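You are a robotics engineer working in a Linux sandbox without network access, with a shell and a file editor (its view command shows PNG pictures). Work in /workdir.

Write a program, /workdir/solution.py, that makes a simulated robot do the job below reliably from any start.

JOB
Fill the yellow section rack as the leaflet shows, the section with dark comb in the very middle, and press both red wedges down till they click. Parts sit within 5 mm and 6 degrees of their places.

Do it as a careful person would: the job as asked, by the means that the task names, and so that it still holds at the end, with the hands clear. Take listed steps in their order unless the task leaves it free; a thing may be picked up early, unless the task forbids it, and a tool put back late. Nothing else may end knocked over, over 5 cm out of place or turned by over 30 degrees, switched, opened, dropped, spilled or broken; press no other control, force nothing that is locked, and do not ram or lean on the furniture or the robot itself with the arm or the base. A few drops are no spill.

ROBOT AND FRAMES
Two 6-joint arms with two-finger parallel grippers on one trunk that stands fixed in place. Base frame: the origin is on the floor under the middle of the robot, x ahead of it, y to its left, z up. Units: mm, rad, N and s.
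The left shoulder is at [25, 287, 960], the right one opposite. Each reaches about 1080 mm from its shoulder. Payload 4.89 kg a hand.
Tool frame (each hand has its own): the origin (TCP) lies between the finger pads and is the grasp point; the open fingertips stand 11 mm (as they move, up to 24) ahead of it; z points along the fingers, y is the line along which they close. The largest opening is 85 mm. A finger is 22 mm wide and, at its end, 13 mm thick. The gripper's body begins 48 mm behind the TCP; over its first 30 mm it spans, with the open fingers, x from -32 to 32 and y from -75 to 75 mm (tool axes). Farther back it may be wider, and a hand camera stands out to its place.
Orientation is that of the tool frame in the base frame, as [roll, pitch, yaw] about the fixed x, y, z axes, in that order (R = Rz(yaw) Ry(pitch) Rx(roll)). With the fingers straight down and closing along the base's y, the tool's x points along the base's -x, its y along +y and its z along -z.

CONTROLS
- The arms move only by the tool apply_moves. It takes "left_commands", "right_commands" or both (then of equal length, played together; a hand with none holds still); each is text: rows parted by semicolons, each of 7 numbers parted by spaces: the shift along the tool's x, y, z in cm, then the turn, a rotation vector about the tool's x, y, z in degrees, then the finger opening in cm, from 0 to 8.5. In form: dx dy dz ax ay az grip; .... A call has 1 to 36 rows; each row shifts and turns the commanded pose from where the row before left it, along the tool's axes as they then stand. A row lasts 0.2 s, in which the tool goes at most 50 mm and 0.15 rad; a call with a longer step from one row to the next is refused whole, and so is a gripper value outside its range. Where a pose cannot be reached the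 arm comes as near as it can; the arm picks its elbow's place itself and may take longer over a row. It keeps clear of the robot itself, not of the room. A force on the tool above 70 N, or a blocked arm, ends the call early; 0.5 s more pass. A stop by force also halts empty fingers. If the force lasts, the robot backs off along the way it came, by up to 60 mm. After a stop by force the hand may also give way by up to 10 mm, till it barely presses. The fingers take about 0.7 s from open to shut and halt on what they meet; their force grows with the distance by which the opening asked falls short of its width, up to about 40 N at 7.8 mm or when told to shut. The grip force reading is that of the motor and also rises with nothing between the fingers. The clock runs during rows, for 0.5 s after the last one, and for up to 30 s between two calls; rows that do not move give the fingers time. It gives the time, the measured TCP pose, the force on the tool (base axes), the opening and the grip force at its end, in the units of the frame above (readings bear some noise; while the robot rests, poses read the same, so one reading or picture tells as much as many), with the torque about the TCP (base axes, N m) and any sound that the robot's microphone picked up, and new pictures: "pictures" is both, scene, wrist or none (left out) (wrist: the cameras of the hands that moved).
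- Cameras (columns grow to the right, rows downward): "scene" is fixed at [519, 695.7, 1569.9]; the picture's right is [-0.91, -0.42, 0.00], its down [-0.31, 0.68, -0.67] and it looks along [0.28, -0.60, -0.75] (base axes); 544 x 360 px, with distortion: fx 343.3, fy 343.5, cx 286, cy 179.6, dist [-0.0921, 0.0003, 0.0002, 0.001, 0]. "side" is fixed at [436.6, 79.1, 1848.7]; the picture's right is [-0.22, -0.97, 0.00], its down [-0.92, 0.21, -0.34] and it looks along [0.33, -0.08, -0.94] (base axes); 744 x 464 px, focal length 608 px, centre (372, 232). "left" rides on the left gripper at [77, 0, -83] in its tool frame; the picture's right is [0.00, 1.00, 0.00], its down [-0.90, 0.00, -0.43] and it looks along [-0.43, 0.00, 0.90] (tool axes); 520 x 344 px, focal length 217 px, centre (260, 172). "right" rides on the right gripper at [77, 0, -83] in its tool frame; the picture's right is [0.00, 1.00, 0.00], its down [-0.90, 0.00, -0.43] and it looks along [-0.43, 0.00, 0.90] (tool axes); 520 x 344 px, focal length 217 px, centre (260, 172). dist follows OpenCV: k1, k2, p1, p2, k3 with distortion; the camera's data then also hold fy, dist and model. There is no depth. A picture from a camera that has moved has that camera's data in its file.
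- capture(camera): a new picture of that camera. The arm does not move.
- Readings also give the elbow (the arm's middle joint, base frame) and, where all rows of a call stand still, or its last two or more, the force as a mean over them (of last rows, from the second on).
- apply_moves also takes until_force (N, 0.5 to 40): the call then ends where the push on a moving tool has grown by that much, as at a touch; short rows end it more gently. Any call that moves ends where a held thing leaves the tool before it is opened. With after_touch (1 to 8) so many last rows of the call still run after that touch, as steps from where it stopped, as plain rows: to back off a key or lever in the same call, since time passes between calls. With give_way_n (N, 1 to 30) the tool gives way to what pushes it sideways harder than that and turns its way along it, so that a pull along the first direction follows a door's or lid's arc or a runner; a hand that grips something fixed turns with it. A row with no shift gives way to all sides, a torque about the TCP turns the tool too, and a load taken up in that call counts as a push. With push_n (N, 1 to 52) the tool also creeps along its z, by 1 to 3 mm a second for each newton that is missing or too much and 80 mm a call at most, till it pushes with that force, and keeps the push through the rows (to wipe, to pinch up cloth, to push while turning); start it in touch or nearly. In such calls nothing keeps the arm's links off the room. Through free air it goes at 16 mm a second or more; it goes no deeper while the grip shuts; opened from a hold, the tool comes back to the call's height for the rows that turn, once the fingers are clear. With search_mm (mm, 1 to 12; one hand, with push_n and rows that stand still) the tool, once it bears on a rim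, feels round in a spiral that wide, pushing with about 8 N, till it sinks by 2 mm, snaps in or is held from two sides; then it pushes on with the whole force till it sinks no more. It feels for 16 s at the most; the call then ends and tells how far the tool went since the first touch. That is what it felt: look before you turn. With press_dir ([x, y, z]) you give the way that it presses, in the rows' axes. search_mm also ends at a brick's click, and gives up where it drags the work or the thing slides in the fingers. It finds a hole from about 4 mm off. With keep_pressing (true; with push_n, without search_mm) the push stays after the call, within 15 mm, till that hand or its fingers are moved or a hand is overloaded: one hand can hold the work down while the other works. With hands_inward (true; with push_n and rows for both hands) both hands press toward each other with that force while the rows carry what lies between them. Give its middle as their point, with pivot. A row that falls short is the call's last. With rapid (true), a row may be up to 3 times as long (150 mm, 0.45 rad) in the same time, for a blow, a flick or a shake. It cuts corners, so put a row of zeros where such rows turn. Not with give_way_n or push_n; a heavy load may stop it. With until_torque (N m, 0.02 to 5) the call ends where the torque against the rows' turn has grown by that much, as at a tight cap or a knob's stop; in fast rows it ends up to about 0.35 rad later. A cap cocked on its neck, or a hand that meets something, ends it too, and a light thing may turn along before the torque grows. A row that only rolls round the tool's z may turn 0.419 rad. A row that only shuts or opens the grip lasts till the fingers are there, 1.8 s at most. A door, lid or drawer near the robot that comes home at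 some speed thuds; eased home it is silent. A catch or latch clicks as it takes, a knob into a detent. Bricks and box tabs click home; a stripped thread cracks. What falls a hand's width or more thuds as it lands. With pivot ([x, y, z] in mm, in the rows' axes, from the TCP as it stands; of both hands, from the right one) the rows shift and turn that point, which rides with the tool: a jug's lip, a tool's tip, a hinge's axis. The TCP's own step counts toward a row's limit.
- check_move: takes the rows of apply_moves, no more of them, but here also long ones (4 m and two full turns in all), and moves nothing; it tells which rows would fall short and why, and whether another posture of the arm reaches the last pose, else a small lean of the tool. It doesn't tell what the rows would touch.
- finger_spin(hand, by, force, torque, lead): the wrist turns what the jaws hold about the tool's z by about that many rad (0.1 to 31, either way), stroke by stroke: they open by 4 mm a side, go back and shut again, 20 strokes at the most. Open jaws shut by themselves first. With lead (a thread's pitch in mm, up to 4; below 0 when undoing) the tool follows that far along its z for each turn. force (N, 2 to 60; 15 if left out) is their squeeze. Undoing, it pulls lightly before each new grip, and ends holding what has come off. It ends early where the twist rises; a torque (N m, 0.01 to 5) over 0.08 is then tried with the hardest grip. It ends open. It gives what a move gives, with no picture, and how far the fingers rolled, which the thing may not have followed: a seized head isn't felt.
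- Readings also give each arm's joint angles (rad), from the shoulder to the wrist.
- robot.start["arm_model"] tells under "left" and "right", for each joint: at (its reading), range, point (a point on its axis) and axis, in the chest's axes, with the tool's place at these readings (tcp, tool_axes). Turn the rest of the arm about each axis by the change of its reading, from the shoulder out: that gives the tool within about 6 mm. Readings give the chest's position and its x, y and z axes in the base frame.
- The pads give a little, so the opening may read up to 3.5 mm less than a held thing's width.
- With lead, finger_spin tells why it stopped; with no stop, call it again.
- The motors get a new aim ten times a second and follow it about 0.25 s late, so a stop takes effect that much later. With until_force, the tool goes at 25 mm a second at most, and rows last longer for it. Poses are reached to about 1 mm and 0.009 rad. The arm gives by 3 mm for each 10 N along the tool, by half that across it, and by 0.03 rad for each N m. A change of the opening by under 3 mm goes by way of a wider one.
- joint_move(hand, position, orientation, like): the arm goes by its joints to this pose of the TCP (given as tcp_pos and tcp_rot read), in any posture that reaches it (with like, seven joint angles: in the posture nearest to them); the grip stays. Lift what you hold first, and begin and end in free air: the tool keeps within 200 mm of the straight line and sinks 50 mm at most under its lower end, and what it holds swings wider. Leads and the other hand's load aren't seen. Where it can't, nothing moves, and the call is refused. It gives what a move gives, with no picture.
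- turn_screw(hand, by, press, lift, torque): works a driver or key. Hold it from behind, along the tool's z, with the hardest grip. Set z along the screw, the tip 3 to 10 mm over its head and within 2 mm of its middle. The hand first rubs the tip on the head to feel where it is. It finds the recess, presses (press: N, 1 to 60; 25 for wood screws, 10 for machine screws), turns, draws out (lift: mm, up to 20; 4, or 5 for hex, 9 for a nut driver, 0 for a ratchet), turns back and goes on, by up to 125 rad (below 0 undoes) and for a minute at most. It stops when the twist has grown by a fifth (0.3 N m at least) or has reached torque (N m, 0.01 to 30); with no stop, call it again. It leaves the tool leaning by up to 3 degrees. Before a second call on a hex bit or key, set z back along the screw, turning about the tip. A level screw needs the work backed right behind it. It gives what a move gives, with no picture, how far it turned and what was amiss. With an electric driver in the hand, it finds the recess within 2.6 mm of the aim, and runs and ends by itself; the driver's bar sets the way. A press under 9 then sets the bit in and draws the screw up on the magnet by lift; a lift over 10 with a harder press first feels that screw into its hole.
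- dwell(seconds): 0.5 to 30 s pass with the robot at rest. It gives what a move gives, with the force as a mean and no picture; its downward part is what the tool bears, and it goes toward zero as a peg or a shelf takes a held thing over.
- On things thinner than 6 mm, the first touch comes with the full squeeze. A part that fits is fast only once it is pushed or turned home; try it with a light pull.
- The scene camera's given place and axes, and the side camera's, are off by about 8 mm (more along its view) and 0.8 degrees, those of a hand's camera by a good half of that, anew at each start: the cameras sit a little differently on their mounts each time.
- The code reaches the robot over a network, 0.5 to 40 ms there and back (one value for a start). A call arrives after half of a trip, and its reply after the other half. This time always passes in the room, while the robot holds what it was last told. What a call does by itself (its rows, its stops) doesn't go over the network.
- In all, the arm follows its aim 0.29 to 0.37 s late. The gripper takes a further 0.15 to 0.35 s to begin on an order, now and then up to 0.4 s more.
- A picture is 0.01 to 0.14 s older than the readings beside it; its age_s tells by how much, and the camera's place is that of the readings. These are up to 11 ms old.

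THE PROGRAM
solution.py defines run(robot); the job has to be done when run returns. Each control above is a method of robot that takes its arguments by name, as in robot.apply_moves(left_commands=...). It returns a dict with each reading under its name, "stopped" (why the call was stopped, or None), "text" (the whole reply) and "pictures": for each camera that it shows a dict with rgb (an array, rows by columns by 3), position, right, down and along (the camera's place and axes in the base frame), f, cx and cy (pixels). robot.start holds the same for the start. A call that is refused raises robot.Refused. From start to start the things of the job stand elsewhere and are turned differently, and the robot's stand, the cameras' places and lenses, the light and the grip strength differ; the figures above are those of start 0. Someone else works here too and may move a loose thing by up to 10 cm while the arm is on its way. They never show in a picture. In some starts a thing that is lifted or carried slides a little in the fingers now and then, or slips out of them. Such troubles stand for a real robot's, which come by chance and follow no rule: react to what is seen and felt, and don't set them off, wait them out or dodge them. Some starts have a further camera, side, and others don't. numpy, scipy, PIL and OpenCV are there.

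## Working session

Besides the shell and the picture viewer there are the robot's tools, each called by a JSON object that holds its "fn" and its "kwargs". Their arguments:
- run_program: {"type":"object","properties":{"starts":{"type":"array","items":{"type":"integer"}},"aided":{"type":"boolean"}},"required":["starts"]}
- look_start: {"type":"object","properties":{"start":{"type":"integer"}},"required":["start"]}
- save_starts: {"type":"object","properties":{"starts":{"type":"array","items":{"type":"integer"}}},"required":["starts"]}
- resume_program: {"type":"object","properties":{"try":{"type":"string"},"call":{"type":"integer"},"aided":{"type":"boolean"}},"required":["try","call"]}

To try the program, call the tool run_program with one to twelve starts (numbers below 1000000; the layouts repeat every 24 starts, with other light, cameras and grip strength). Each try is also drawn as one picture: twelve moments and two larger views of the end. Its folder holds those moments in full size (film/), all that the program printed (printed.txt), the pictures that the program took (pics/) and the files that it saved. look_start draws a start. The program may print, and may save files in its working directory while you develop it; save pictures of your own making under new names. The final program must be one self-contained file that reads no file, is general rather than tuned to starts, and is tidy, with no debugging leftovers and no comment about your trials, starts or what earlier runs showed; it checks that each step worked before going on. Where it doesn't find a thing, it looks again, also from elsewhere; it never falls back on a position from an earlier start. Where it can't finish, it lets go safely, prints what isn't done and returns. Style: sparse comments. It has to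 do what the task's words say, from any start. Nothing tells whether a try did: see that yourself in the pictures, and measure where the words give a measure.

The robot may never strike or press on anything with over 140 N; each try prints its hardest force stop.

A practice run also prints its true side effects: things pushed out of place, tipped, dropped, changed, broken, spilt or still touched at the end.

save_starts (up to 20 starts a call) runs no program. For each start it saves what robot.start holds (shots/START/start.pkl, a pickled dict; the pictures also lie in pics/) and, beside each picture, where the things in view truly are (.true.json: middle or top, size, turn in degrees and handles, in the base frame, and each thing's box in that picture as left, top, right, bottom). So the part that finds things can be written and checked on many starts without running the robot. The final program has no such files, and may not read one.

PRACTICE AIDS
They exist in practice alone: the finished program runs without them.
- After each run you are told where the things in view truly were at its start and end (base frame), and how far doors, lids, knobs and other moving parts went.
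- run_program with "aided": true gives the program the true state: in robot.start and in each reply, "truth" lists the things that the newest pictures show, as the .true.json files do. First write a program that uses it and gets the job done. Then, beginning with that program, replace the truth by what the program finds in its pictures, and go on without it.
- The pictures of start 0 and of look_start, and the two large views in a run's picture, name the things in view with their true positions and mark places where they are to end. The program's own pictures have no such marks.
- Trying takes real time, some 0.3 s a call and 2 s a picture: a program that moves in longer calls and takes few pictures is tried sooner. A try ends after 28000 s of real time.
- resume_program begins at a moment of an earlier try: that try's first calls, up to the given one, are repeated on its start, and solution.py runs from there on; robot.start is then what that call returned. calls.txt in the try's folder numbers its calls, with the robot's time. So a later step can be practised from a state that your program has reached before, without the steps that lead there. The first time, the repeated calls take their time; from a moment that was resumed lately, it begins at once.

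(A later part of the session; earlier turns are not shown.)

```bash
cd /workdir; cat src/c_hand.py src/d_scene.py
```

```text
# ---------------------------------------------------------------- hands

HOME = tool((0, 0, 0))


def fingertip(opening):
    """How far the fingertips stand ahead of the TCP."""
    return float(np.interp(opening, [0, 12, 41, 60, 85], [24.2, 24.2, 22.3, 19, 11]))


def gripper_boxes(opening, camera=True):
    half, tip = opening / 2, fingertip(opening)
    boxes = [box((-32, 32), (-42, 42), (-250, -57))] + [box((32, 92), (-48, 48), (-125, -80))] * camera
    for s in (-1, 1):
        boxes += [box((-11.5, 11.5), (s * (half - 1), s * (half + 13)), (tip - 40, tip)),
                  box((-18, 18), (s * max(half - 6, 0), s * (half + 22)), (-70, tip - 40)),
                  box((-18, 18), (0, s * max(half + 30, 62)), (-90, tip - 64))]
    return boxes


class Hand:
    def __init__(self, robot, readings, name):
        self.robot, self.readings, self.name = robot, readings, name
        self.side = 1 if name == 'left' else -1
        self.grip = min(self.opening, 85.0)
        self.mount = np.eye(4)
        self.bias = np.zeros(3)
        self.held, self.hold, self.gripped = None, None, 0.0
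        self.heard = ''
        self.base = np.array(readings['arm_model'][name]['point'][0]) + readings['chest position']

    def read(self, key):
        return np.array(self.readings[f'{self.name}_{key}'], float)

    @property
    def pose(self):
        pose = frame(self.read('tcp_pos') + self.bias)
        pose[:3, :3] = Rotation.from_euler('xyz', self.read('tcp_rot')).as_matrix()
        return pose

    @property
    def opening(self):
        return float(self.read('grip_width'))

    def wrist(self, pose):
        """Spare reach at a pose, and where the outermost wrist joint lies."""
        centre = pose[:3, 3] - 242 * pose[:3, 2] - self.base
        angle = np.arctan2(centre[1], centre[0]) + self.side * np.arcsin(134 / max(norm(centre[:2]), 135))
        across = np.array([-np.sin(angle), np.cos(angle), 0])
        link = np.cross(pose[:3, 2], across)
        joint = centre - 100 * link / norm(link) + self.side * 134 * across
        return 817 - norm(joint), joint + self.base

    def spare(self, pose):
        return self.wrist(pose)[0]

    def raised(self, pose, height, pivot=None):
        """The pose lifted, and leant back about the pivot's long axis as far as the reach demands."""
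        pivot = frame(pose[:3, 3]) if pivot is None else pivot
        for lean in np.arange(0, 25, 0.5):
            lifted = shifted(pivot @ frame(turn=(0, -lean, 0)) @ inv(pivot) @ pose, height * UP)
            if self.spare(lifted) > 9:
                break
        return lifted

    def play(self, rows, **options):
        """Runs rows of (shift, turn) in tool axes; returns why they were stopped, if so."""
        for first in range(0, len(rows), 36):
            text = '; '.join(' '.join(f'{v:.4f}' for v in (*np.divide(shift, 10), *turn, self.grip / 10))
                             for shift, turn in rows[first:first + 36])
            reply = self.robot.apply_moves(**{self.name + '_commands': text}, **options)
            self.readings.update(reply)
            self.heard += str(reply.get('heard') or '')
            trace(self, rows, options, reply)
            if self.held and self.opening < (self.grip + self.gripped) / 2:
                raise Slipped(f'the {self.held.shape.name} left the fingers')
            if reply['stopped']:
                return reply['stopped']
        return None

    def still(self, rows=1):
        return self.play([(np.zeros(3), np.zeros(3))] * rows)

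    def fingers(self, opening):
        self.grip = opening
        self.still(2)

    def route(self, targets, step, turn_step=7.0):
        """Poses along straight lines; the turn never passes the wrist's far stop."""
        poses = [self.pose]
        for target in targets:
            start = poses[-1]
            a, b = turn_of(start @ inv(HOME)), turn_of(target @ inv(HOME))
            line = target[:3, 3] - start[:3, 3]
            if norm(line) < 2 and norm(b - a) < 1 and target is not targets[-1]:
                continue
            count = int(max(1, np.ceil(norm(line) / step), np.ceil(norm(b - a) / turn_step)))
            poses += [frame(start[:3, 3] + line * k, a + (b - a) * k) @ HOME
                      for k in np.arange(1, count + 1) / count]
        return poses

    def move(self, *targets, step=40.0, **options):
        for goals in (targets, targets[-1:]):
            poses = self.route(goals, step)
            steps = [inv(a) @ b for a, b in zip(poses, poses[1:])]
            rows = [(s[:3, 3], turn_of(s)) for s in steps]
            if options:
                return self.play(rows, **options)
            stopped = self.play(rows + [(np.zeros(3), np.zeros(3))])
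            miss = norm((self.pose - targets[-1])[:3, 3])
            if stopped or not 6 < miss < 30:
                break
        if stopped or miss > 15:
            raise Trouble(f'the {self.name} hand did not get to its place ({stopped or "fell short"})')
        return None

    def shift(self, by, step=2.0, **options):
        """A shift in base axes that leaves the commanded orientation alone."""
        count = int(max(1, np.ceil(norm(by) / step)))
        return self.play([(self.pose[:3, :3].T @ by / count, np.zeros(3))] * count, **options)

    def aim(self, point, target, axes=np.eye(3), within=(0.6, 0.6, 0.8), tries=5):
        """Brings a point given in tool axes onto a target, by shifts alone."""
        for _ in range(tries):
            miss = axes.T @ (target - carry(self.pose, point))
            if (abs(miss) <= within).all():
                return
            self.shift(axes @ np.where(abs(miss) > np.divide(within, 2), miss, 0), step=2.0)

    def align(self, target, within=0.4):
        for _ in range(3):
            miss = turn_of(inv(self.pose) @ target)
            if abs(miss).max() <= within:
                return
            count = int(np.ceil(norm(miss)))
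            self.play([(np.zeros(3), miss / count)] * count)

    def clicked(self):
        return 'snap' in self.heard or 'click' in self.heard

    def load(self):
        """Force and torque on the resting tool."""
        self.still(4)
        return self.read('mean force'), self.read('moment')
# ---------------------------------------------------------------- the leaflet
# Places are given in the rack's frame: x toward its far wall, z up from its rim.

SECTION_TOP = 18.0
WEDGE_TOP = 24.5


class Slot:
    """A place in the rack. A row of sections is filled from its `toward` end, and `rank` counts from there."""

    def __init__(self, name, shape, at, toward=0, rank=0, dark=False):
        self.name, self.shape, self.at, self.seat = name, shape, np.array(at, float), frame(at)
        self.toward, self.rank, self.dark = toward, rank, dark
        self.thing, self.carrier = None, None
        self.clicked = shape is not WEDGE
        self.tries = 0


def leaflet():
    slots = []
    rows = ((65.2, 1, SEPARATOR, 38.9), (13.1, -1, SEPARATOR, -13.55), (-39.4, 1, FOLLOWER, -70.3))
    for row, (x, toward, board, board_x) in enumerate(rows, 1):
        for rank, y in enumerate((109.1, 0.7, -108.6)):
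            slots.append(Slot(f'section {rank + 1} of row {row}', SECTION, (x, toward * y, SECTION_TOP),
                              toward, rank, dark=(row, rank) == (2, 1)))
        slots.append(Slot(f'{board.name} after row {row}', board, (board_x, 0, board.size[2] - 90)))
    return slots + [Slot(f'{side} wedge', WEDGE, (-83.6, y, WEDGE_TOP)) for side, y in (('left', 85), ('right', -85))]


# ---------------------------------------------------------------- what is where

STOCK = {SECTION: 9, FOLLOWER: 1, SEPARATOR: 2, WEDGE: 2}
LEAST_SCORE = {SECTION: 0.6, FOLLOWER: 0.6, SEPARATOR: 0.33, WEDGE: 0.7, RACK: 0.35,
               FLAT_SECTION: 0.33, FLAT_WEDGE: 0.5}
LEAST_SUPPORT = {SECTION: 0.6, FOLLOWER: 0.5, SEPARATOR: 0.5, WEDGE: 0.45, RACK: 0.6,
                 FLAT_SECTION: 0.55, FLAT_WEDGE: 0.5}
ANGLES = {SECTION: np.arange(-90, 90, 4), WEDGE: np.arange(-90, 90, 6), RACK: np.arange(-36, 37, 1.5),
          FOLLOWER: np.arange(-36, 37, 0.8), SEPARATOR: np.arange(-36, 37, 0.6),
          FLAT_SECTION: np.arange(-45, 45, 3), FLAT_WEDGE: np.arange(-180, 180, 5)}
BOARDS = (SEPARATOR, FOLLOWER)


class Scene:
    def __init__(self, robot):
        self.robot, self.readings = robot, dict(robot.start)
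        self.hands = [Hand(robot, self.readings, name) for name in ('left', 'right')]
        self.rack = None
        self.slots, self.loose = leaflet(), []
        self.stands, self.surveys = [], 0

    @property
    def placed(self):
        return [slot.thing for slot in self.slots if slot.thing]

    def other(self, hand):
        return self.hands[hand is self.hands[0]]

    def free_hands(self):
        hands = [hand for hand in self.hands if not hand.held]
        if not hands:
            raise Trouble('no hand is free')
        return hands

    def things(self):
        for thing in self.placed:
            thing.pose = self.rack.pose @ thing.seat
        held = [hand for hand in self.hands if hand.held]
        for hand in held:
            hand.held.pose = hand.pose @ hand.hold
        return [self.rack] + self.loose + self.placed + [hand.held for hand in held]

    def local(self, pose):
        return inv(self.rack.pose) @ pose

    # ------------------------------------------------------------ getting about

    def park(self, hand):
        rest = tool((560, hand.side * 380, 1050))
        if norm(hand.pose[:3, 3] - rest[:3, 3]) < 30:
            return
        if hand.held:
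            rest[:3, :3] = (frame(turn=(0, 0, 180 - yaw_of(hand.pose))) @ hand.pose)[:3, :3]
            hand.move(hand.raised(hand.pose, 30), rest, step=30)
        else:
            self.travel(hand, rest)

    def travel(self, hand, target):
        """Moves an empty hand above everything on the table, nearer to the trunk if a turn needs the reach."""
        height = max([TABLE + 175] + [t.at[2] + 45 for t in self.loose])
        ends = [hand.raised(pose, max(height - pose[2, 3], 0)) for pose in (hand.pose, target)]
        for pull in (0, 40, 80, 120):
            way = [ends[0], *(shifted(end, (-pull, 0, 0)) for end in ends), ends[1], target]
            if min(map(hand.spare, hand.route(way, 40)[1:])) > 2:
                break
        hand.move(*way)

    def look(self, hand, pose=None):
        if pose is not None:
            self.travel(hand, pose)
        picture = self.robot.capture(camera=hand.name)['pictures'][hand.name]
        record(self, hand, picture)
        return View(picture, hand, self.hands)

    def round_of_views(self, hand, calibrating, aside=0):
        s, (x, y) = hand.side, self.rack.at[:2]
        x, y = min(x, 780), np.clip(y, -60, 100)
        poses = [tool((790, s * 350, 990), s * 270, 10)]
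        if calibrating:
            poses += [tool((x, y + s * 40, 950), s * 270, 10), tool((x + 10, y, 930), 180, 15)]
        poses += [tool((x, y + s * 20, 940), s * 90, 10), tool((860, s * 100, 950), s * 90),
                  tool((790, s * 250, 1000), s * 90, 10)]
        return [self.look(hand, hand.raised(shifted(pose, (-abs(aside), s * aside / 2, 0)), 0)) for pose in poses]

    def side_view(self, hand, x=0.0):
        """A look at the rack's inside from the front, clear of a board that is held at x."""
        hand.grip = 85
        post = self.rack.pose @ tool((min(-120, x - 65), hand.side * 155, 160), 180 - hand.side * 20, -45)
        return self.look(hand, post if norm((hand.pose - post)[:3, 3]) > 10 else None)

    def rack_views(self):
        hand = self.free_hands()[0]
        self.park(self.other(hand))
        views = [self.side_view(hand)]
        for y in (70, -70):
            views.append(self.look(hand, hand.raised(self.rack.pose @ tool((25, hand.side * y, 105), 180, 8), 0)))
        return views

    # ------------------------------------------------------------ things on the table

    def calibrate(self, hand):
        """Finds the rack and, from several views of it, how the hand's camera really sits."""
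        self.park(self.other(hand))
        for attempt in range(4):
            views = [self.look(hand, tool((700 - 30 * attempt, hand.side * (300 - 90 * attempt), 1040)))]
            score, pose = search(RACK.outline, RACK.tint, views, frame((760, 0, RACK.top)), (180, 220),
                                 ANGLES[RACK], grain=3)[0]
            if score < LEAST_SCORE[RACK]:
                continue
            self.rack = Thing(RACK, pose)
            views += self.round_of_views(hand, True)
            hand.mount = np.eye(4)
            fit({self.rack: STANDING}, views, radii=(12, 9, 7, 5, 3), mounts=[hand])
            for view in views:
                view.mask()
            fit({self.rack: STANDING}, views, radii=(2, 1.5), mounts=[hand])
            note('calibrated', hand.name, self.rack, hand.mount)
            if self.rack.support > 0.85 - 0.04 * attempt:
                return views
        raise Trouble('the rack was not found')

    def survey(self):
        left, right = self.hands
        views = self.calibrate(right)
        by_right = self.rack.at
        self.take_stock(views, (SECTION,))
        more = self.calibrate(left)
        if norm(self.rack.at - by_right) < 4:
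            right.bias = self.rack.at - by_right
        self.take_stock(views + more)
        self.find_dark_comb(views + more)
        self.stands = [t.at for t in self.loose if t.shape is SECTION]

    def resurvey(self):
        """Forgets the loose things and looks for them anew."""
        views, aside = [], (0, 60, -60)[self.surveys % 3]
        self.surveys += 1
        for hand in self.hands:
            self.park(self.other(hand))
            hand.grip = 85
            views.append(self.look(hand, tool((690 - aside / 2, hand.side * (280 + aside), 1040))))
            views += self.round_of_views(hand, False, aside)
        self.loose = []
        self.find_rack(views[-5:])
        self.take_stock(views)
        self.find_fallen(views)
        self.find_dark_comb(views)

    def vacant(self, thing):
        """Whether a thing at this place would be clear of all the others."""
        line = carry(thing.pose, [(0, k * thing.shape.size[1], 0) for k in (-0.4, -0.2, 0, 0.2, 0.4)])
        for other in self.things():
            reach = other.shape.size[:2] / 2 + (thing.shape.size[0] / 2 - 3, 0)
            if other is not thing and (abs(carry(inv(other.pose), line)[:, :2]) < np.maximum(reach, 8)).all(1).any():
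                return False
        return True

    def confirm(self, thing, views, radii=(6, 4, 2.5, 1.5)):
        before = thing.pose
        fit({thing: LEANING if thing.shape is SEPARATOR else STANDING}, views, self.things(), radii)
        if thing.shape in BOARDS and len(views) == 1:
            thing.pose = thing.pose @ frame((0, (inv(thing.pose) @ before)[1, 3], 0))
        thing.pose = frame((*thing.at[:2], thing.shape.top), (0, 0, (yaw_of(thing.pose) + 90) % 180 - 90))
        note('confirm', len(views), thing)
        return thing.support > LEAST_SUPPORT[thing.shape]

    def candidates(self, shape, views, centre, span, count):
        angles = ANGLES[shape]
        for board in self.loose:
            if shape is SEPARATOR and board.shape is FOLLOWER:
                angles = yaw_of(board.pose) + np.arange(-2, 2.1, 0.5)
        places = search(shape.outline, shape.tint, views, frame(centre), span, angles, count,
                        grain=2 if shape in (SECTION, FOLLOWER, RACK) else 1.5)
        note('candidates', shape.name, [round(score, 2) for score, _ in places])
        return [pose for score, pose in places if score > LEAST_SCORE[shape]]

    def missing(self, kind):
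        return STOCK[kind] - sum(t.shape.kind is kind for t in self.loose + self.placed)

    def take_stock(self, views, shapes=tuple(STOCK)):
        for shape in shapes:
            missing = self.missing(shape)
            span = (200, 220) if shape in BOARDS else (240, 580)
            for pose in self.candidates(shape, views, (820, 0, shape.top), span, STOCK[shape] + 5) if missing else ():
                thing = Thing(shape, pose)
                if missing and self.vacant(thing) and self.confirm(thing, views, (4, 2.5, 1.5)):
                    self.loose.append(thing)
                    missing -= 1

    def confirm_fallen(self, thing, views):
        turns = [frame(turn=(0, 0, 90))] * (thing.shape is FLAT_SECTION)
        results = []
        for thing.pose in [thing.pose @ turn for turn in [np.eye(4)] + turns]:
            fit({thing: STANDING}, views, self.things(), (4, 2.5))
            fit({thing: FALLEN}, views, self.things(), (2.5, 1.5))
            results.append((thing.support, thing.pose))
        thing.support, thing.pose = max(results, key=lambda result: result[0])
        note('fallen', [round(r[0], 2) for r in results], thing)
        return thing.support > LEAST_SUPPORT[thing.shape]

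    def find_fallen(self, views):
        """Looks for missing things that lie on the table or on top of the rack's sections."""
        levels = [((820, 0, TABLE), (260, 600)), (self.rack.at + SECTION_TOP * UP, (130, 200))]
        for shape in (FLAT_SECTION, FLAT_WEDGE):
            for level, span in levels if self.missing(shape.kind) else ():
                for pose in self.candidates(shape, views, level + shape.size[2] * UP, span, 3):
                    thing = Thing(shape, pose)
                    known = any(t.shape.kind is shape.kind and norm(t.at - thing.at) < 50 for t in self.loose)
                    if self.missing(shape.kind) and not known and self.confirm_fallen(thing, views):
                        self.loose.append(thing)

    def comb_shade(self, section, views):
        points = carry(section.pose, [(x, y, z) for x in (-2.5, 2.5) for y in range(-36, 37, 8)
                                      for z in range(-88, -20, 6)])
        solids = [t.solid() for t in self.things()]
        colours = [np.zeros((0, 3))]
        for view in views:
            sight = carry(inv(section.pose), view.camera[:3, 3]) + (0, 0, 54)
            if abs(sight[0]) > 0.3 * norm(sight):
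                colours.append(view.colours(points, solids))
        colours = np.vstack(colours)
        if len(colours) < 10:
            return np.nan
        red, green, _ = np.median(colours, 0)
        return green * green / max(red, 1)

    def face_view(self, section, attempt):
        hand = self.hands[bool(section.at[1] < 0)]
        self.park(self.other(hand))
        back, inward, pitch = ((50, 0, -30), (20, 70, -20), (80, -20, -40))[attempt % 3]
        spot = carry(section.pose, (-back, -hand.side * inward, 100))
        spot[1] = np.clip(spot[1], -380, 500)
        hand.grip = 85
        return self.look(hand, hand.raised(tool(spot, np.clip(yaw_of(section.pose), -40, 40) + 180, pitch), 0))

    def find_dark_comb(self, views):
        """Marks the section whose comb is clearly darker than the others'."""
        sections = [t for t in self.loose if t.shape is SECTION]
        if any(t.dark or t.shape is FLAT_SECTION for t in self.placed + self.loose) or len(sections) < 2:
            return
        looks = np.zeros(len(sections), int)
        for _ in range(7):
            shades = np.array([self.comb_shade(t, views) for t in sections])
            note('shades', np.round(shades, 1))
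            order = np.argsort(shades)
            hidden = np.flatnonzero(np.isnan(shades) & (looks < 2))
            if not len(hidden) and shades[order[0]] < min(0.75 * shades[order[1]], 0.6 * np.nanmedian(shades)):
                sections[order[0]].dark = True
                return
            doubtful = hidden[0] if len(hidden) else min(order[:2], key=lambda i: looks[i])
            views = views + [self.face_view(sections[doubtful], looks[doubtful])]
            looks[doubtful] += 1

    def relocate(self, thing, views):
        """Confirms a thing where it was, or else searches around there."""
        before = thing.pose
        if self.confirm(thing, views) and norm(thing.at - before[:3, 3]) < 12:
            return True
        for thing.pose in self.candidates(thing.shape, views, before[:3, 3], (130, 130), 5):
            if (thing is self.rack or self.vacant(thing)) and self.confirm(thing, views):
                return True
        thing.pose = before
        return False

    def find_rack(self, views):
        """Measures the rack; returns False if a hand had to go and look for it from elsewhere."""
        if self.relocate(self.rack, views):
            return True
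        for looker in self.free_hands():
            self.park(self.other(looker))
            looker.grip = 85
            for back, aside, height in ((40, 110, 1030), (90, 190, 1060)):
                spot = (self.rack.at[0] - back, self.rack.at[1] + looker.side * aside, height)
                if self.relocate(self.rack, [self.look(looker, looker.raised(tool(spot), 0))]):
                    return False
        raise Trouble('the rack was not found')

    # ------------------------------------------------------------ things in the rack

    def measure(self, thing, views):
        """Finds how a thing stands in the rack; returns whether it was made out."""
        others, shape = self.things(), thing.shape
        if shape is SECTION:
            freedom = (3, 3, 3, 2, 2, 3)
            guesses = [frame((x, y, 0)) for x in (0, -9) for y in (6, -6, 14, -14)]
            guesses += [frame((0, -2 * turn, abs(turn)), (turn, 0, 0)) for turn in (5, -5)]
        elif shape is WEDGE:
            freedom = (3, 3, 6, 2, 2, 3)
            guesses = [frame((0, 0, z)) for z in (10, 25, 45)]
        else:
            freedom = (1, 2, 10, 3, 0.3, 0.3)
            guesses = [frame((0, 0, 3 * abs(turn)), (turn, 0, 0)) for turn in (3, -3, 8, -8, 15, -15)]
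            guesses += [frame((0, 0, z)) for z in (20, 40)]
        start = thing.pose
        best_fit(thing, [], freedom, views, others, 0)
        if thing.seen > 50 and thing.support < 0.8:
            thing.pose = start
            best_fit(thing, guesses + self.strays(thing, views), freedom, views, others, 0.9)
        found = thing.seen > 50 and thing.support > 0.65
        if found:
            thing.seat = self.local(thing.pose)
        note('seated' if found else 'UNSEEN', shape.name, round(thing.support, 2), thing.seen, thing.seat)
        return found

    def strays(self, thing, views):
        """Unexplained outlines of sections near a section's place, in its frame."""
        if thing.shape is not SECTION:
            return []
        plane = self.rack.pose @ frame((*thing.seat[:2, 3], SECTION_TOP))
        places = search(SECTION.outline, SECTION.tint, views, plane, (70, 70), np.arange(-40, 41, 4), 4)
        return [inv(thing.pose) @ pose for score, pose in places if score > 0.4 and
                not any((abs(carry(inv(t.pose), pose[:3, 3])[:2]) < (40, 95)).all()
                        for t in self.placed if t is not thing and t.shape is SECTION)]

    def shut_in(self, slot):
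        """Whether a later part stands in front of this place."""
        return any(other.thing and other.at[0] < slot.at[0] - 5 for other in self.slots)

    def check_rack(self):
        views = self.rack_views()
        if not self.find_rack(views):
            views = self.rack_views()
            self.find_rack(views)
        for slot in self.slots:
            if slot.thing and not (slot.shape is SEPARATOR and self.shut_in(slot)):
                self.measure(slot.thing, views)
        return views

    def offsets(self, slot):
        """How far the two ends of a part's top are from where they belong."""
        ends = np.outer((-0.5, 0.5), (0, slot.shape.size[1], 0))
        return carry(slot.thing.seat, ends) - carry(slot.seat, ends)

    def fault(self, slot):
        if not slot.thing:
            return 'missing'
        across, along, up = self.offsets(slot).T
        if abs(across).max() > 8 or up.max() > (50 if slot.shape is SECTION else 85):
            return 'out of place'
        if up.max() > 4 or not slot.clicked:
            return 'not down'
        if slot.shape is SECTION and slot.rank < 2 and -slot.toward * along.mean() > 3.5:
            return 'off to the side'
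        return None
```

```bash
cd /workdir; sed -n 1,330p src/e_job.py
```

```text
# ---------------------------------------------------------------- the job

OUTERMOST_WRIST = -530.0
DEPTH = {SECTION: 24, SEPARATOR: 26, FOLLOWER: 28, WEDGE: 20}
OPENING = {SECTION: 53, SEPARATOR: 16, FOLLOWER: 26, WEDGE: 62, FLAT_SECTION: 18, FLAT_WEDGE: 60}
GENTLE_GRIP = {SECTION: 38}
CLEARANCE = {SECTION: 22, SEPARATOR: 45, FOLLOWER: 45, WEDGE: 25}
TRIES = 6


class Job(Scene):
    mishap = None

    # ------------------------------------------------------------ picking up

    def grasps(self, thing, hand):
        """Hand poses in the thing's frame, with their costs."""
        shape, s = thing.shape, hand.side
        tip = fingertip(shape.grip_width)
        if shape is WEDGE:
            options = [(0, 180, 0, 0)]
        elif shape is SECTION:
            options = [(0, s * 90, pitch, abs(pitch)) for pitch in range(-24, 25, 4)]
        else:
            options = [(s * along, s * 270, pitch, along / 2.5 + pitch)
                       for along in range(30, 131, 10) for pitch in range(15, 46, 5)]
        return [(cost, tool((0, along, 0.6 * max(pitch - 25, 0) - DEPTH[shape]), heading, pitch) @ frame((0, 0, -tip)))
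                for along, heading, pitch, cost in options]

    def best_grasp(self, thing, slot):
        """The cheapest grasp that reaches both the thing and its place and keeps the wrist off the wall."""
        choices = []
        for hand in self.free_hands():
            across = 0.1 * max(-hand.side * thing.at[1], 0)
            for cost, grasp in self.grasps(thing, hand):
                there = thing.pose @ grasp
                spare = min(hand.spare(shifted(there, 15 * UP)),
                            hand.spare(self.rack.pose @ shifted(slot.seat @ grasp, 125 * UP)))
                outside = OUTERMOST_WRIST - hand.wrist(there)[1][1]
                choices.append((cost + across + 20 * max(12 - spare, 0) + 2 * max(outside, 0), spare, hand, grasp))
        _, spare, hand, grasp = min(choices, key=lambda choice: choice[0])
        note('grasp', hand.name, thing, round(spare, 1), np.round(grasp[:3, 3]), np.round(180 - tilt_of(grasp)))
        if spare < 1:
            raise Trouble(f'a {thing.shape.name} is out of reach')
        return hand, grasp

    def choose(self, slot):
        """The nearest fitting thing; sections come from their slot's side, or from the side that has more to spare."""
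        things = [t for t in self.loose if t.shape.kind is slot.shape and t.dark == slot.dark]
        if slot.shape is SECTION and not any(t.dark for t in self.loose + self.placed):
            raise Trouble('the section with dark comb was not found')
        if not things:
            raise Trouble(f'no {slot.shape.name} was found')
        if slot.shape is not SECTION:
            return min(things, key=lambda t: (not t.fallen, t.at[0]))
        side = slot.at[1]
        if slot.rank == 1:
            side = sum(np.sign(t.at[1] - self.rack.at[1]) for t in things) + 0.5
            side -= sum(np.sign(s.at[1]) for s in self.slots if s.shape is SECTION and s.rank != 1 and not s.thing)
        things.sort(key=lambda t: (side * (t.at[1] - self.rack.at[1]) < 0, t.at[0]))
        return things[(slot.tries - 1) // 2 % len(things)]

    def approach(self, thing, slot):
        """Hovers over the thing until it is seen right where it was thought to be."""
        for _ in range(5):
            hand, grasp = self.best_grasp(thing, slot)
            self.park(self.other(hand))
            hand.grip, before = OPENING[thing.shape], thing.pose
            views = [self.look(hand, hand.raised(thing.pose @ grasp, 55))]
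            if thing.shape in BOARDS:
                if not self.confirm(thing, views) or norm(thing.at - before[:3, 3]) > 6 * slot.tries:
                    raise Trouble(f'a {thing.shape.name} is not where it was')
            elif not self.relocate(thing, views):
                hand.grip = 85
                spot = (min(thing.at[0], 820), np.clip(thing.at[1], -360, 480), 1010)
                views = [self.look(hand, hand.raised(tool(spot, heading, 12), 0))
                         for heading in (hand.side * 90, 180, hand.side * 270)]
                if not self.relocate(thing, views):
                    raise Trouble(f'a {thing.shape.name} is not where it was')
                continue
            if norm(thing.at - before[:3, 3]) < 6 and abs(yaw_of(inv(before) @ thing.pose)) < 4:
                return hand, grasp
        raise Trouble(f'a {thing.shape.name} keeps changing its place')

    def grip(self, hand, thing, grasp):
        target, shape = thing.pose @ grasp, thing.shape
        above = shifted(target, (DEPTH[shape] + 8) * UP)
        hand.move(above, step=12)
        hand.align(target)
        hand.aim((0, 0, 0), above[:3, 3], within=(0.8, 0.8, 3))
        if hand.shift(target[:3, 3] - hand.pose[:3, 3], step=3, until_force=5):
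            raise Trouble(f'the fingers met something beside a {shape.name}')
        hand.aim((0, 0, 0), target[:3, 3], within=(1, 1, 1), tries=2)
        self.close(hand, thing, (0, 0, -DEPTH[shape]))

    def close(self, hand, thing, point):
        """Closes the fingers on a thing, which brings a point of it midway between them."""
        shape = thing.shape
        hand.fingers(GENTLE_GRIP.get(shape, 0))
        hand.still()
        if abs(hand.opening - shape.grip_width) > 1.5 + 0.08 * shape.grip_width or hand.opening < hand.grip + 1.5:
            hand.fingers(OPENING[shape])
            raise Trouble(f'the fingers did not close on a {shape.name}')
        hand.held, hand.hold, hand.gripped = thing, inv(hand.pose) @ thing.pose, hand.opening
        hand.hold[1, 3] -= carry(hand.hold, point)[1]

    def lift(self, hand):
        """Draws the held thing straight up until it is above everything else."""
        start, foot = hand.pose, hand.pose @ hand.hold @ frame((0, 0, -hand.held.shape.size[2]))
        rise = max(self.rise_to_clear(hand, 14), 0)
        hand.move(*(hand.raised(start, min(height, rise), foot) for height in (10, 24)), step=5)
        if rise > 24:
            hand.move(*(hand.raised(start, min(height, rise), foot) for height in (50, 80, 105, rise)), step=25)

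    def fetch(self, slot):
        thing = self.choose(slot)
        if thing.fallen:
            self.fetch_fallen(slot, thing)
            return
        hand, grasp = self.approach(thing, slot)
        self.grip(hand, thing, grasp)
        self.loose.remove(thing)
        thing.home, slot.carrier = thing.pose, hand
        self.lift(hand)

    def take_out(self, slot):
        """Takes a part that stands amiss out of the rack again; the rear finger has the least room."""
        thing = slot.thing
        self.things()
        hand, grasp = self.best_grasp(thing, slot)
        self.park(self.other(hand))
        hand.grip = OPENING[thing.shape]
        views = [self.look(hand, hand.raised(thing.pose @ grasp, 55))]
        if thing.shape is SECTION and not (self.find_rack(views) and self.measure(thing, views)):
            raise Trouble('a section in the rack cannot be made out')
        floor = SECTION_TOP + 3 if thing.shape in BOARDS else 6
        rise = max(floor - carry(thing.seat @ grasp, (0, 0, fingertip(thing.shape.grip_width)))[2], 0)
        self.grip(hand, thing, shifted(grasp, (-3 * (thing.shape is SECTION), 0, rise)))
        slot.thing, slot.carrier = None, hand
        self.lift(hand)

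    # ------------------------------------------------------------ things that have fallen over

    def clashes(self, pose, boxes, thing):
        """How many edge points of the other things lie in or near some boxes on their way down to a pose."""
        points = np.vstack([carry(t.pose, t.shape.points) for t in self.things() if t is not thing])
        points = carry(inv(pose), np.vstack([points - drop * UP for drop in (0, 25, 50)]))
        return sum(((points > low - 2) & (points < high + 2)).all(1).sum() for low, high in boxes)

    def effort(self, hand, pose, thing):
        spare, joint = hand.wrist(pose)
        roll = abs(turn_of(pose @ inv(HOME))[2])
        return (20 * max(15 - spare, 0) + 2 * max(OUTERMOST_WRIST - joint[1], 0) + 10 * max(roll - 135, 0)
                + 0.1 * max(-hand.side * pose[1, 3], 0)
                + 30 * self.clashes(pose, gripper_boxes(OPENING[thing.shape]), thing))

    def pinch(self, hand, thing, grasp, point, leeway):
        """Looks closely at a fallen thing, takes hold of it and lifts it above everything else."""
        self.park(self.other(hand))
        hand.grip, before = 85, thing.pose
        views = [self.look(hand, hand.raised(thing.pose @ grasp, height)) for height in (130, 85)]
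        fit({thing: FALLEN}, views, self.things(), (4, 2.5, 1.5))
        note('pinch', hand.name, thing, inv(before) @ thing.pose)
        if thing.support < LEAST_SUPPORT[thing.shape] or norm(thing.at - before[:3, 3]) > 12:
            raise Trouble(f'a {thing.shape.name} is not where it was')
        hand.grip, target = OPENING[thing.shape], thing.pose @ grasp
        above = shifted(target, 18 * UP)
        hand.move(above, step=12)
        hand.align(target)
        hand.aim((0, 0, 0), above[:3, 3], within=(0.8, 0.8, 3))
        if hand.shift(target[:3, 3] - hand.pose[:3, 3], step=1, until_force=3):
            if hand.pose[2, 3] > target[2, 3] + leeway:
                raise Trouble(f'the fingers met something beside a {thing.shape.name}')
            hand.shift(0.7 * UP)
        self.close(hand, thing, point)
        self.loose.remove(thing)
        thing.home = thing.pose
        hand.move(hand.raised(hand.pose, 20), step=4)
        hand.move(hand.raised(hand.pose, max(RACK.top + 130 - hand.pose[2, 3], 40)), step=20)

    def stand_up(self, section):
        """Pinches a lying section's top bar from above and sets it up near the table's front.

        The wrist cannot turn it quite upright, so it is set on its far edge and settles as the hand backs off.
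        """
        foot, bar = np.array([23.5, 0, -108]), np.array([52.5, 0, -12])
        upright = frame((54, 0, -23.5), (0, 90, 0)) @ frame(foot, (0, -13, 0)) @ frame(-foot)
        if self.mishap is not None and carry(inv(section.pose), self.mishap)[0] > 0:
            section.pose = section.pose @ frame(turn=(0, 0, 180))
        places = [frame((x, y + dy, SECTION.top), (0, 0, yaw)) for x, y, _ in self.stands if x < 780
                  for dy in (0, -20, 20) for yaw in (0, -20, 20)]
        room = [box((-48, 48), (-66, 66), (-108, 0))]
        places = [(p[0, 3] - 600 + abs(yaw_of(p)) + 30 * self.clashes(p, room, section), p) for p in places]
        plans = []
        for hand in self.free_hands():
            for heading in (90, 270):
                grasp = tool(bar, heading) @ frame((0, 0, -fingertip(3)))
                later, place = min(((cost + self.effort(hand, p @ inv(upright) @ grasp, section), p)
                                    for cost, p in places), key=lambda option: option[0])
                for turn, along in itertools.product((0, 180), (0, -20, 20)):
                    pose, held = section.pose @ frame(turn=(0, 0, turn)), shifted(grasp, (0, along, 0))
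                    plans.append((later + turn + abs(along) + self.effort(hand, pose @ held, section),
                                  hand, pose, held, place))
        cost, hand, section.pose, grasp, place = min(plans, key=lambda plan: plan[0])
        note('stand up', round(cost), section, grasp, place)
        self.pinch(hand, section, grasp, bar, 6)
        goal = place @ inv(upright) @ inv(hand.hold)
        over = shifted(tool(goal[:3, 3], yaw_of(place) + yaw_of(grasp)), 150 * UP)
        hand.move(over, step=25)
        hand.move(shifted(goal, 150 * UP), shifted(goal, 25 * UP), step=20)
        hand.shift(-32 * UP, step=2, until_force=3)
        hand.held = None
        hand.fingers(36)
        back = shifted(hand.pose, place[:3, :3] @ (-55, 0, -4))
        hand.move(back, step=3)
        hand.move(shifted(back, 150 * UP), over, step=30)

    def fetch_fallen(self, slot, wedge):
        """Takes a lying wedge by its head, at a slant that leaves the hand clear of the rack once it is upright."""
        upright, plans = frame((48, 0, -5.5), (0, 90, 0)), []
        for hand in self.free_hands():
            for lean, (heading, sign, turn) in itertools.product((45, 35, 25, 15), ((180, 1, 0), (0, -1, 180))):
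                tip = (38 - 0.13 * lean, 0, 11 * np.sin(np.radians(lean)) - 10)
                grasp = tool(tip, heading, sign * lean) @ frame((0, 0, -fingertip(46)))
                stood = upright @ frame(turn=(0, 0, turn))
                over = self.rack.pose @ shifted(slot.seat, 115 * UP) @ inv(stood) @ grasp
                plans.append((45 - lean + turn / 9 + self.effort(hand, wedge.pose @ grasp, wedge)
                              + self.effort(hand, over, wedge), hand, grasp, stood))
        cost, hand, grasp, stood = min(plans, key=lambda plan: plan[0])
        note('fallen wedge', round(cost), wedge, grasp)
        self.pinch(hand, wedge, grasp, (36, 0, -5.5), 4)
        hand.held, hand.hold, slot.carrier = Thing(WEDGE, wedge.pose @ stood), hand.hold @ stood, hand
        turned = self.hand_for(hand, slot.seat)
        turned[:3, 3] = min(hand.pose[0, 3], 780), hand.pose[1, 3], RACK.top + 150
        hand.move(turned, step=25)

    # ------------------------------------------------------------ moving what is held

    def hand_for(self, hand, seat):
        return self.rack.pose @ seat @ inv(hand.hold)

    def put(self, hand, point, target, within=(0.5, 0.5, 1.0)):
        """Brings a point of the held thing to a place in the rack."""
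        hand.aim(carry(hand.hold, point), carry(self.rack.pose, target), self.rack.pose[:3, :3], within)

    def where(self, hand, point):
        return carry(self.local(hand.pose @ hand.hold), point)

    def sink(self, hand, point, height, step, force):
        """Lowers a point of the held thing to a height; returns whether something stopped it."""
        return bool(hand.shift((height - self.where(hand, point)[2]) * UP, step=step, until_force=force))

    def lowest_tip(self, hand):
        """The lowest corner of the fingertips, in the held thing's frame."""
        half, tip = hand.opening / 2 + 13, fingertip(hand.opening)
        corners = carry(inv(hand.hold), [(x, y, tip) for x in (-11, 11) for y in (-half, half)])
        return corners[self.where(hand, corners)[:, 2].argmin()]

    def rise_to_clear(self, hand, clearance):
        _, long, high = hand.held.shape.size
        return SECTION_TOP + clearance - self.where(hand, [(0, -long / 2, -high), (0, long / 2, -high)])[:, 2].min()

    def ferry(self, hand, pose):
        """Carries the held thing to a pose, passing high over whatever lies on the way."""
        shape, target = hand.held.shape, pose @ inv(hand.hold)
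        line = (target - hand.pose)[:3, 3] * (1, 1, 0)
        way = []
        if norm(line) > 30:
            self.park(self.other(hand))
            high = RACK.top + SECTION_TOP + CLEARANCE[shape] + shape.size[2]
            way = [hand.raised(shifted(hand.pose, line * 15 / norm(line)), self.rise_to_clear(hand, CLEARANCE[shape])),
                   hand.raised(target, high - pose[2, 3])]
        hand.move(*way, hand.raised(target, 0), step=30)

    def check_hold(self, hand, view, wide=True):
        """Measures how the held thing sits in the fingers."""
        thing, others = hand.held, self.things()
        if thing.shape in BOARDS:
            freedom = (0.2 * wide, 10, 10, 5, 0.1 * wide, 0.05 * wide)
            pinch = frame(carry(inv(hand.hold), (0, 0, 12)))
            guesses = [pinch @ frame((0, 0, -slide), (turn, 0, 0)) @ inv(pinch)
                       for slide in (0, 7, 14, 21) for turn in (0, 3, -3, 6, -6, 11, -11)][1:]
            guesses += [frame((0, k * y, 0)) for y in range(12, 61, 12) for k in (1, -1)] * wide
        else:
            freedom = (3, 6, 6, 5, 1.5, 1)
            guesses = [frame((0, 0, -slide), (turn, 0, 0)) for turn in (0, -6, 6) for slide in (5, 10, 15, 0)]
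        best_fit(thing, guesses, freedom, [view], others, 0.84 if wide else 0.7, (9, 6, 4, 2.5, 1.5))
        if thing.support < 0.45:
            raise Trouble(f'the held {thing.shape.name} cannot be made out')
        return inv(hand.pose) @ thing.pose

    def hover(self, hand, x, y):
        """Holds the thing over a place in the rack, and measures the rack and the hold there."""
        shape = hand.held.shape
        for _ in range(6):
            before, hold = self.rack.pose, hand.hold
            self.ferry(hand, self.rack.pose @ frame((x, y, SECTION_TOP + 14 + shape.size[2])))
            views = [self.look(hand)]
            if shape in BOARDS:
                views.append(self.side_view(self.other(hand), x))
            if not self.find_rack(views) or norm(self.local(before)[:3, 3]) > 8 or abs(yaw_of(self.local(before))) > 3:
                continue
            if shape in BOARDS:
                fit({self.rack: (1, 0.3, 0, 0, 0, 0.3)}, views[:1], self.things(), (2, 1.5))
            hand.hold = self.check_hold(hand, views[-1])
            change = inv(hold) @ hand.hold
            if norm(change[:3, 3]) < 6 and norm(turn_of(change)) < 3:
                return
        raise Trouble(f'the {shape.name} does not keep its place over the rack')

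    def let_go(self, hand):
        shape, hand.held = hand.held.shape, None
        hand.fingers(hand.opening + (4 if shape is SECTION else 9))
        hand.move(hand.raised(hand.pose, 55), step=20)

    def insert(self, slot):
        """Puts the held thing into its place and measures how it stands there."""
        hand, thing = slot.carrier, slot.carrier.held
        if slot.shape in BOARDS and self.other(hand).held:
            raise Trouble('no hand is free to watch the board')
        lower = {SECTION: self.lower_section, WEDGE: self.lower_wedge}.get(slot.shape, self.lower_board)
        for attempt in range(5 if slot.shape in BOARDS else 2):
            if lower(hand, slot, attempt):
                break
            note('RETRY', slot.name)
            hand.shift(self.rise_to_clear(hand, 12) * UP, step=6)
        else:
            raise Trouble(f'the {slot.name} does not go into its place')
        slot.thing, slot.carrier, thing.seat = thing, None, slot.seat
        self.let_go(hand)
```

```bash
cd /workdir; sed -n 330,620p src/e_job.py
```

```text
        self.let_go(hand)
        views = [self.look(looker) for looker in (self.hands if slot.shape in BOARDS else [hand])]
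        if not (self.find_rack(views) and self.measure(thing, views)):
            self.check_rack()

    # ------------------------------------------------------------ sections

    def lower_section(self, hand, slot, attempt):
        """Lowers the section clear of its neighbours and sidles it into its place.

        It leans forward on its front edge, so that the rear finger finds room beside the row behind.
        """
        toe, (x, y, _), toward = np.array([-23.5, 0, -108]), slot.at, slot.toward
        if slot.rank:
            beside = toward * self.slots[self.slots.index(slot) - 1].thing.seat[1, 3]
            y = toward * (max(beside - 108.4, 0) if slot.rank == 1 else max((beside - 217.5) / 2, -108.6))
        lean = 0 if x > 50 else 4
        aside = -toward * (4 + 3 * attempt)
        self.hover(hand, x - 3, y + hand.side * 90 * (slot.rank == 1))
        x += toe[0]

        def pose(height):
            return self.hand_for(hand, frame((x - 3, y + aside, height), (0, -lean, 0)) @ frame(-toe))

        hand.move(pose(SECTION_TOP + 12), step=20)
        hand.align(pose(0))
        self.put(hand, toe, (x - 3, y + aside, SECTION_TOP + 12), (1, 1, 3))
        if slot.rank == 2:
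            if self.sink(hand, toe, 7, 3, 3):
                return False
            self.put(hand, toe, (x - 3, y, 6), (1, 0.4, 2))
        low = max(self.where(hand, toe)[2] - self.where(hand, self.lowest_tip(hand))[2] + 1.5, -95)
        near = max(low + 4, -84)
        if self.sink(hand, toe, near, 4, 3):
            if self.where(hand, toe)[2] > -8 or self.sink(hand, toe, near, 4, 6):
                return False
        self.put(hand, toe, (x, y, near), (0.4, 0.5, 1.5))
        self.sink(hand, toe, low, 1, 2.5)
        note('toe', np.round(self.where(hand, toe), 1))
        return True

    # ------------------------------------------------------------ boards and wedges

    def bearing(self, hand, point, unloaded):
        """The upward force on a point of the held thing."""
        force, moment = (now - before for now, before in zip(hand.load(), unloaded))
        lever = np.cross(hand.pose[:3, :3] @ carry(hand.hold, point), UP) / 1000
        return (force[2] / 0.3 ** 2 + moment @ lever / 0.03 ** 2) / (1 / 0.3 ** 2 + lever @ lever / 0.03 ** 2)

    def feel_in(self, hand, corner, x, unloaded):
        """Sinks a corner of the held board below the rim; while it bears on the rim, sweeps for the groove."""
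        sweep, aim, bore = [-1.5, 1.7, -2.5, 2.7, -3.5, 3.7], x, False
        for _ in range(45):
            force, at = self.bearing(hand, corner, unloaded), self.where(hand, corner)
            note('feel', round(force, 2), np.round(at, 2).tolist())
            bears = force > (0.33 if bore else 0.45)
            if bears:
                if sweep and (at[0] - x) / sweep[0] > 0.85:
                    sweep.pop(0)
                if not sweep:
                    break
                aim = at[0] + np.sign(sweep[0])
            elif at[2] < -3.5:
                return True
            elif bore:
                aim = at[0]
            bore = bears
            hand.shift(self.rack.pose[:3, 0] * np.clip(aim - at[0], -0.8, 0.8) - 1.6 * UP * (not bore), step=0.6)
        return False

    def lead_in(self, hand, corner, x, y, slant, unloaded):
        """Feels a corner into its groove till the other hand's camera, too, sees it below the rim."""
        self.put(hand, corner, (x, y, 2), (0.3, 0.6, 1))
        for _ in range(3):
            if not self.feel_in(hand, corner, x, unloaded):
                break
            if not self.has_slid(hand):
                return True
            now_x, _, height = self.where(hand, corner)
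            hand.move(self.hand_for(hand, frame((now_x, y, height), slant) @ frame(-corner)), step=1, until_force=5)
            if height < -3:
                return True
        return False

    def has_slid(self, hand):
        """Whether the other hand's camera sees the board's corners higher or lower than they should be."""
        _, long, high = hand.held.shape.size
        corners = [(0, -long / 2, -high), (0, long / 2, -high)]
        hold = self.check_hold(hand, self.look(self.other(hand)), wide=False)
        change = carry(hand.pose @ hold, corners) - carry(hand.pose @ hand.hold, corners)
        note('slide', np.round(change, 1).tolist())
        if abs(change[:, 2]).max() < 2.2:
            return False
        hand.hold = hold
        return True

    def lower_board(self, hand, slot, attempt):
        """Leads the end far from the hand into the rack first, then the other."""
        shape, s = slot.shape, hand.side
        nudge = ((0, 0), (0, 0), (0.6, 1.2), (-0.6, -1.2), (0, 0))[attempt]
        x, y, half = slot.at[0] + nudge[0], nudge[1], shape.size[1] / 2
        far, near = np.array([(0, -s * half, -shape.size[2]), (0, s * half, -shape.size[2])])
        slant, inboard = ((s * 2.0, 0, 0), 1.5) if shape is SEPARATOR else ((s * 0.8, 0, 0), 0)
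        far_y, near_y = y - s * (half - inboard), y + s * (half - inboard / 3)
        row = min(carry(t.seat, (-23.5, end, 0))[0] for t in self.placed if t.shape is SECTION for end in (-54, 54))
        ahead = min(x - 4, row - shape.size[0] / 2 - 3)
        self.hover(hand, ahead - 2, 0)
        start = self.hand_for(hand, frame((ahead, far_y, SECTION_TOP + 6), slant) @ frame(-far))
        hand.move(start, step=10)
        hand.align(start, 0.3)
        self.put(hand, far, (ahead, far_y, SECTION_TOP + 6), (1, 1, 3))
        unloaded = hand.load()
        if self.sink(hand, far, 4, 3, 3) or self.has_slid(hand):
            return False
        if not self.lead_in(hand, far, x, far_y, slant, unloaded):
            return False
        x = (x + self.where(hand, far)[0]) / 2
        self.put(hand, near, (x, near_y, max(self.where(hand, near)[2], 2)), (0.6, 0.6, 3))
        if not self.lead_in(hand, near, x, near_y, slant, unloaded):
            return False
        level = frame((x, y, self.where(hand, far)[2] - 3 + shape.size[2]))
        hand.move(self.hand_for(hand, level), step=2, until_force=5)
        lowest = self.lowest_tip(hand)
        for _ in range(2):
            if not self.sink(hand, lowest, SECTION_TOP + 2, 4, 5):
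                break
        return self.where(hand, lowest)[2] < SECTION_TOP + 10

    def lower_wedge(self, hand, slot, attempt):
        tip, (x, y, _) = (0, 0, -96), slot.at
        self.hover(hand, x, y)
        hand.move(self.hand_for(hand, shifted(slot.seat, 80 * UP)), step=10)
        hand.align(self.hand_for(hand, slot.seat))
        self.put(hand, tip, (x, y, 7), (0.5, 0.4, 1))
        if self.sink(hand, tip, -25, 3, 8):
            return False
        hand.heard = ''
        self.sink(hand, (0, 0, 0), WEDGE_TOP + 8, 3, 12)
        self.sink(hand, (0, 0, 0), WEDGE_TOP - 4, 1, 10)
        slot.clicked = hand.clicked()
        return True

    # ------------------------------------------------------------ putting things right

    def poke(self, start, way, force):
        """Pushes with shut fingertips from a point in the rack along a way; returns whether that clicked."""
        hand = min(self.free_hands(), key=lambda h: -h.side * start[1])
        self.park(self.other(hand))
        pose = self.rack.pose @ tool(start, hand.side * 90) @ frame((0, 0, -fingertip(0)))
        above = shifted(pose, max(SECTION_TOP + 15 - start[2], 5) * UP)
        way = self.rack.pose[:3, :3] @ way
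        hand.grip, hand.heard = 0, ''
        self.travel(hand, shifted(above, 40 * UP))
        hand.move(above, step=12)
        hand.aim((0, 0, 0), above[:3, 3], within=(0.8, 0.8, 3))
        if not hand.shift(pose[:3, 3] - hand.pose[:3, 3], step=4, until_force=4):
            hand.shift(way, step=1, until_force=force)
            hand.shift(-5 * way / norm(way))
        hand.shift(above[:3, 3] + 40 * UP - hand.pose[:3, 3], step=12)
        return hand.clicked()

    def press(self, slot):
        shape, rises = slot.shape, self.offsets(slot)[:, 2]
        along = {SECTION: 25, WEDGE: 0}.get(shape, 109) * np.sign(rises[1] - rises[0]) * (np.ptp(rises) > 3)
        spot = carry(slot.thing.seat, ((shape.size[0] / 2 - 12.5) * (shape in BOARDS), along, 0))
        if self.poke(spot + 8 * UP, (slot.at[2] - spot[2] - 12) * UP, 22 if shape is WEDGE else 6):
            slot.clicked = True

    def shove(self, slot):
        """Pushes a section along its row from the empty place beside it."""
        x, y = slot.thing.seat[:2, 3]
        self.poke(np.array([x - 3, y - slot.toward * 72, -18]), (0, slot.at[1] - y + slot.toward * 7.5, 0), 2.5)

    def remedy(self, slot):
        """What is to be done next at a place, if anything."""
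        fault = self.fault(slot)
        if fault == 'missing':
            return self.insert if slot.carrier else self.fetch
        if not fault or slot.tries >= TRIES:
            return None
        if fault == 'off to the side':
            return None if self.slots[self.slots.index(slot) + 1].thing else self.shove
        if fault == 'not down' and (slot.tries < TRIES - 2 or slot.shape is WEDGE or self.shut_in(slot)):
            return self.press
        return None if self.shut_in(slot) else self.take_out

    def serve(self, slot):
        slot.tries += 1
        if not slot.thing and slot.tries > TRIES:
            raise GivenUp(f'the {slot.name} could not be put in')
        if slot.thing:
            self.check_rack()
        step = self.remedy(slot)
        note('STEP', slot.name, self.fault(slot), step and step.__name__, slot.tries)
        if step:
            step(slot)
        if step in (self.fetch, self.take_out):
            self.insert(slot)
        elif step in (self.press, self.shove):
            self.check_rack()

    def recover(self):
        """Gets the hands clear, and finds out anew what is where."""
        lost = []
        for hand in self.hands:
            slot = next((s for s in self.slots if s.carrier is hand), None)
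            try:
                if hand.held:
                    hand.still(3)
                    (self.lift if slot else self.put_back)(hand)
            except Slipped:
                self.mishap = hand.pose[:3, 3]
                if slot and (abs(self.local(hand.pose)[:2, 3]) < (120, 200)).all():
                    lost.append((slot, hand.held))
                if slot:
                    slot.carrier = None
                hand.held = None
        for hand in self.free_hands():
            hand.move(hand.raised(hand.pose, np.clip(TABLE + 190 - hand.pose[2, 3], 0, 120)), step=20)
        views = self.check_rack()
        for slot, thing in lost:
            slot.thing, thing.seat = thing, slot.seat
            if not self.measure(thing, views) or thing.support < 0.75:
                slot.thing = None
        if not any(hand.held for hand in self.hands):
            self.resurvey()

    def work(self):
        self.survey()
        troubles, shaken, checked = 0, False, False
        while True:
            try:
                if shaken:
                    self.recover()
                    shaken = False
                lying = next((t for t in self.loose if t.shape is FLAT_SECTION), None)
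                slot = next((s for s in self.slots if self.remedy(s)), None)
                if lying and slot and self.surveys < 12:
                    self.stand_up(lying)
                    self.resurvey()
                elif slot:
                    self.serve(slot)
                elif checked:
                    return
                else:
                    self.check_rack()
                checked = not slot
            except (Trouble, self.robot.Refused) as trouble:
                note('TROUBLE', trouble)
                troubles, shaken = troubles + 1, True
                if troubles > 14:
                    raise GivenUp(str(trouble)) from trouble

    def put_back(self, hand):
        """Sets a held thing down where it came from."""
        home = hand.held.home
        self.lift(hand)
        self.ferry(hand, shifted(home, (RACK.top + SECTION_TOP + 14 - TABLE) * UP))
        hand.move(shifted(home, 30 * UP) @ inv(hand.hold), step=10, until_force=5)
        hand.move(shifted(home, -3 * UP) @ inv(hand.hold), step=2, until_force=3)
        self.let_go(hand)

    def finish(self):
        for hand in self.hands:
            for step in [self.put_back] * bool(hand.held) + [self.park]:
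                try:
                    step(hand)
                except (Trouble, self.robot.Refused) as trouble:
                    print(f'The {hand.name} hand: {trouble}.')
                    if isinstance(trouble, Slipped):
                        hand.held = None
        undone = [f'{slot.name} {self.fault(slot)}' for slot in self.slots if self.fault(slot)]
        print('Not done: ' + '; '.join(undone) + '.' if undone else 'The rack is filled and both wedges have clicked.')


def run(robot):
    job = Job(robot)
    try:
        job.work()
    except (GivenUp, Trouble, robot.Refused) as reason:
        print(f'Stopped: {reason}.')
    job.finish()
    note(' ' * 2500)
```

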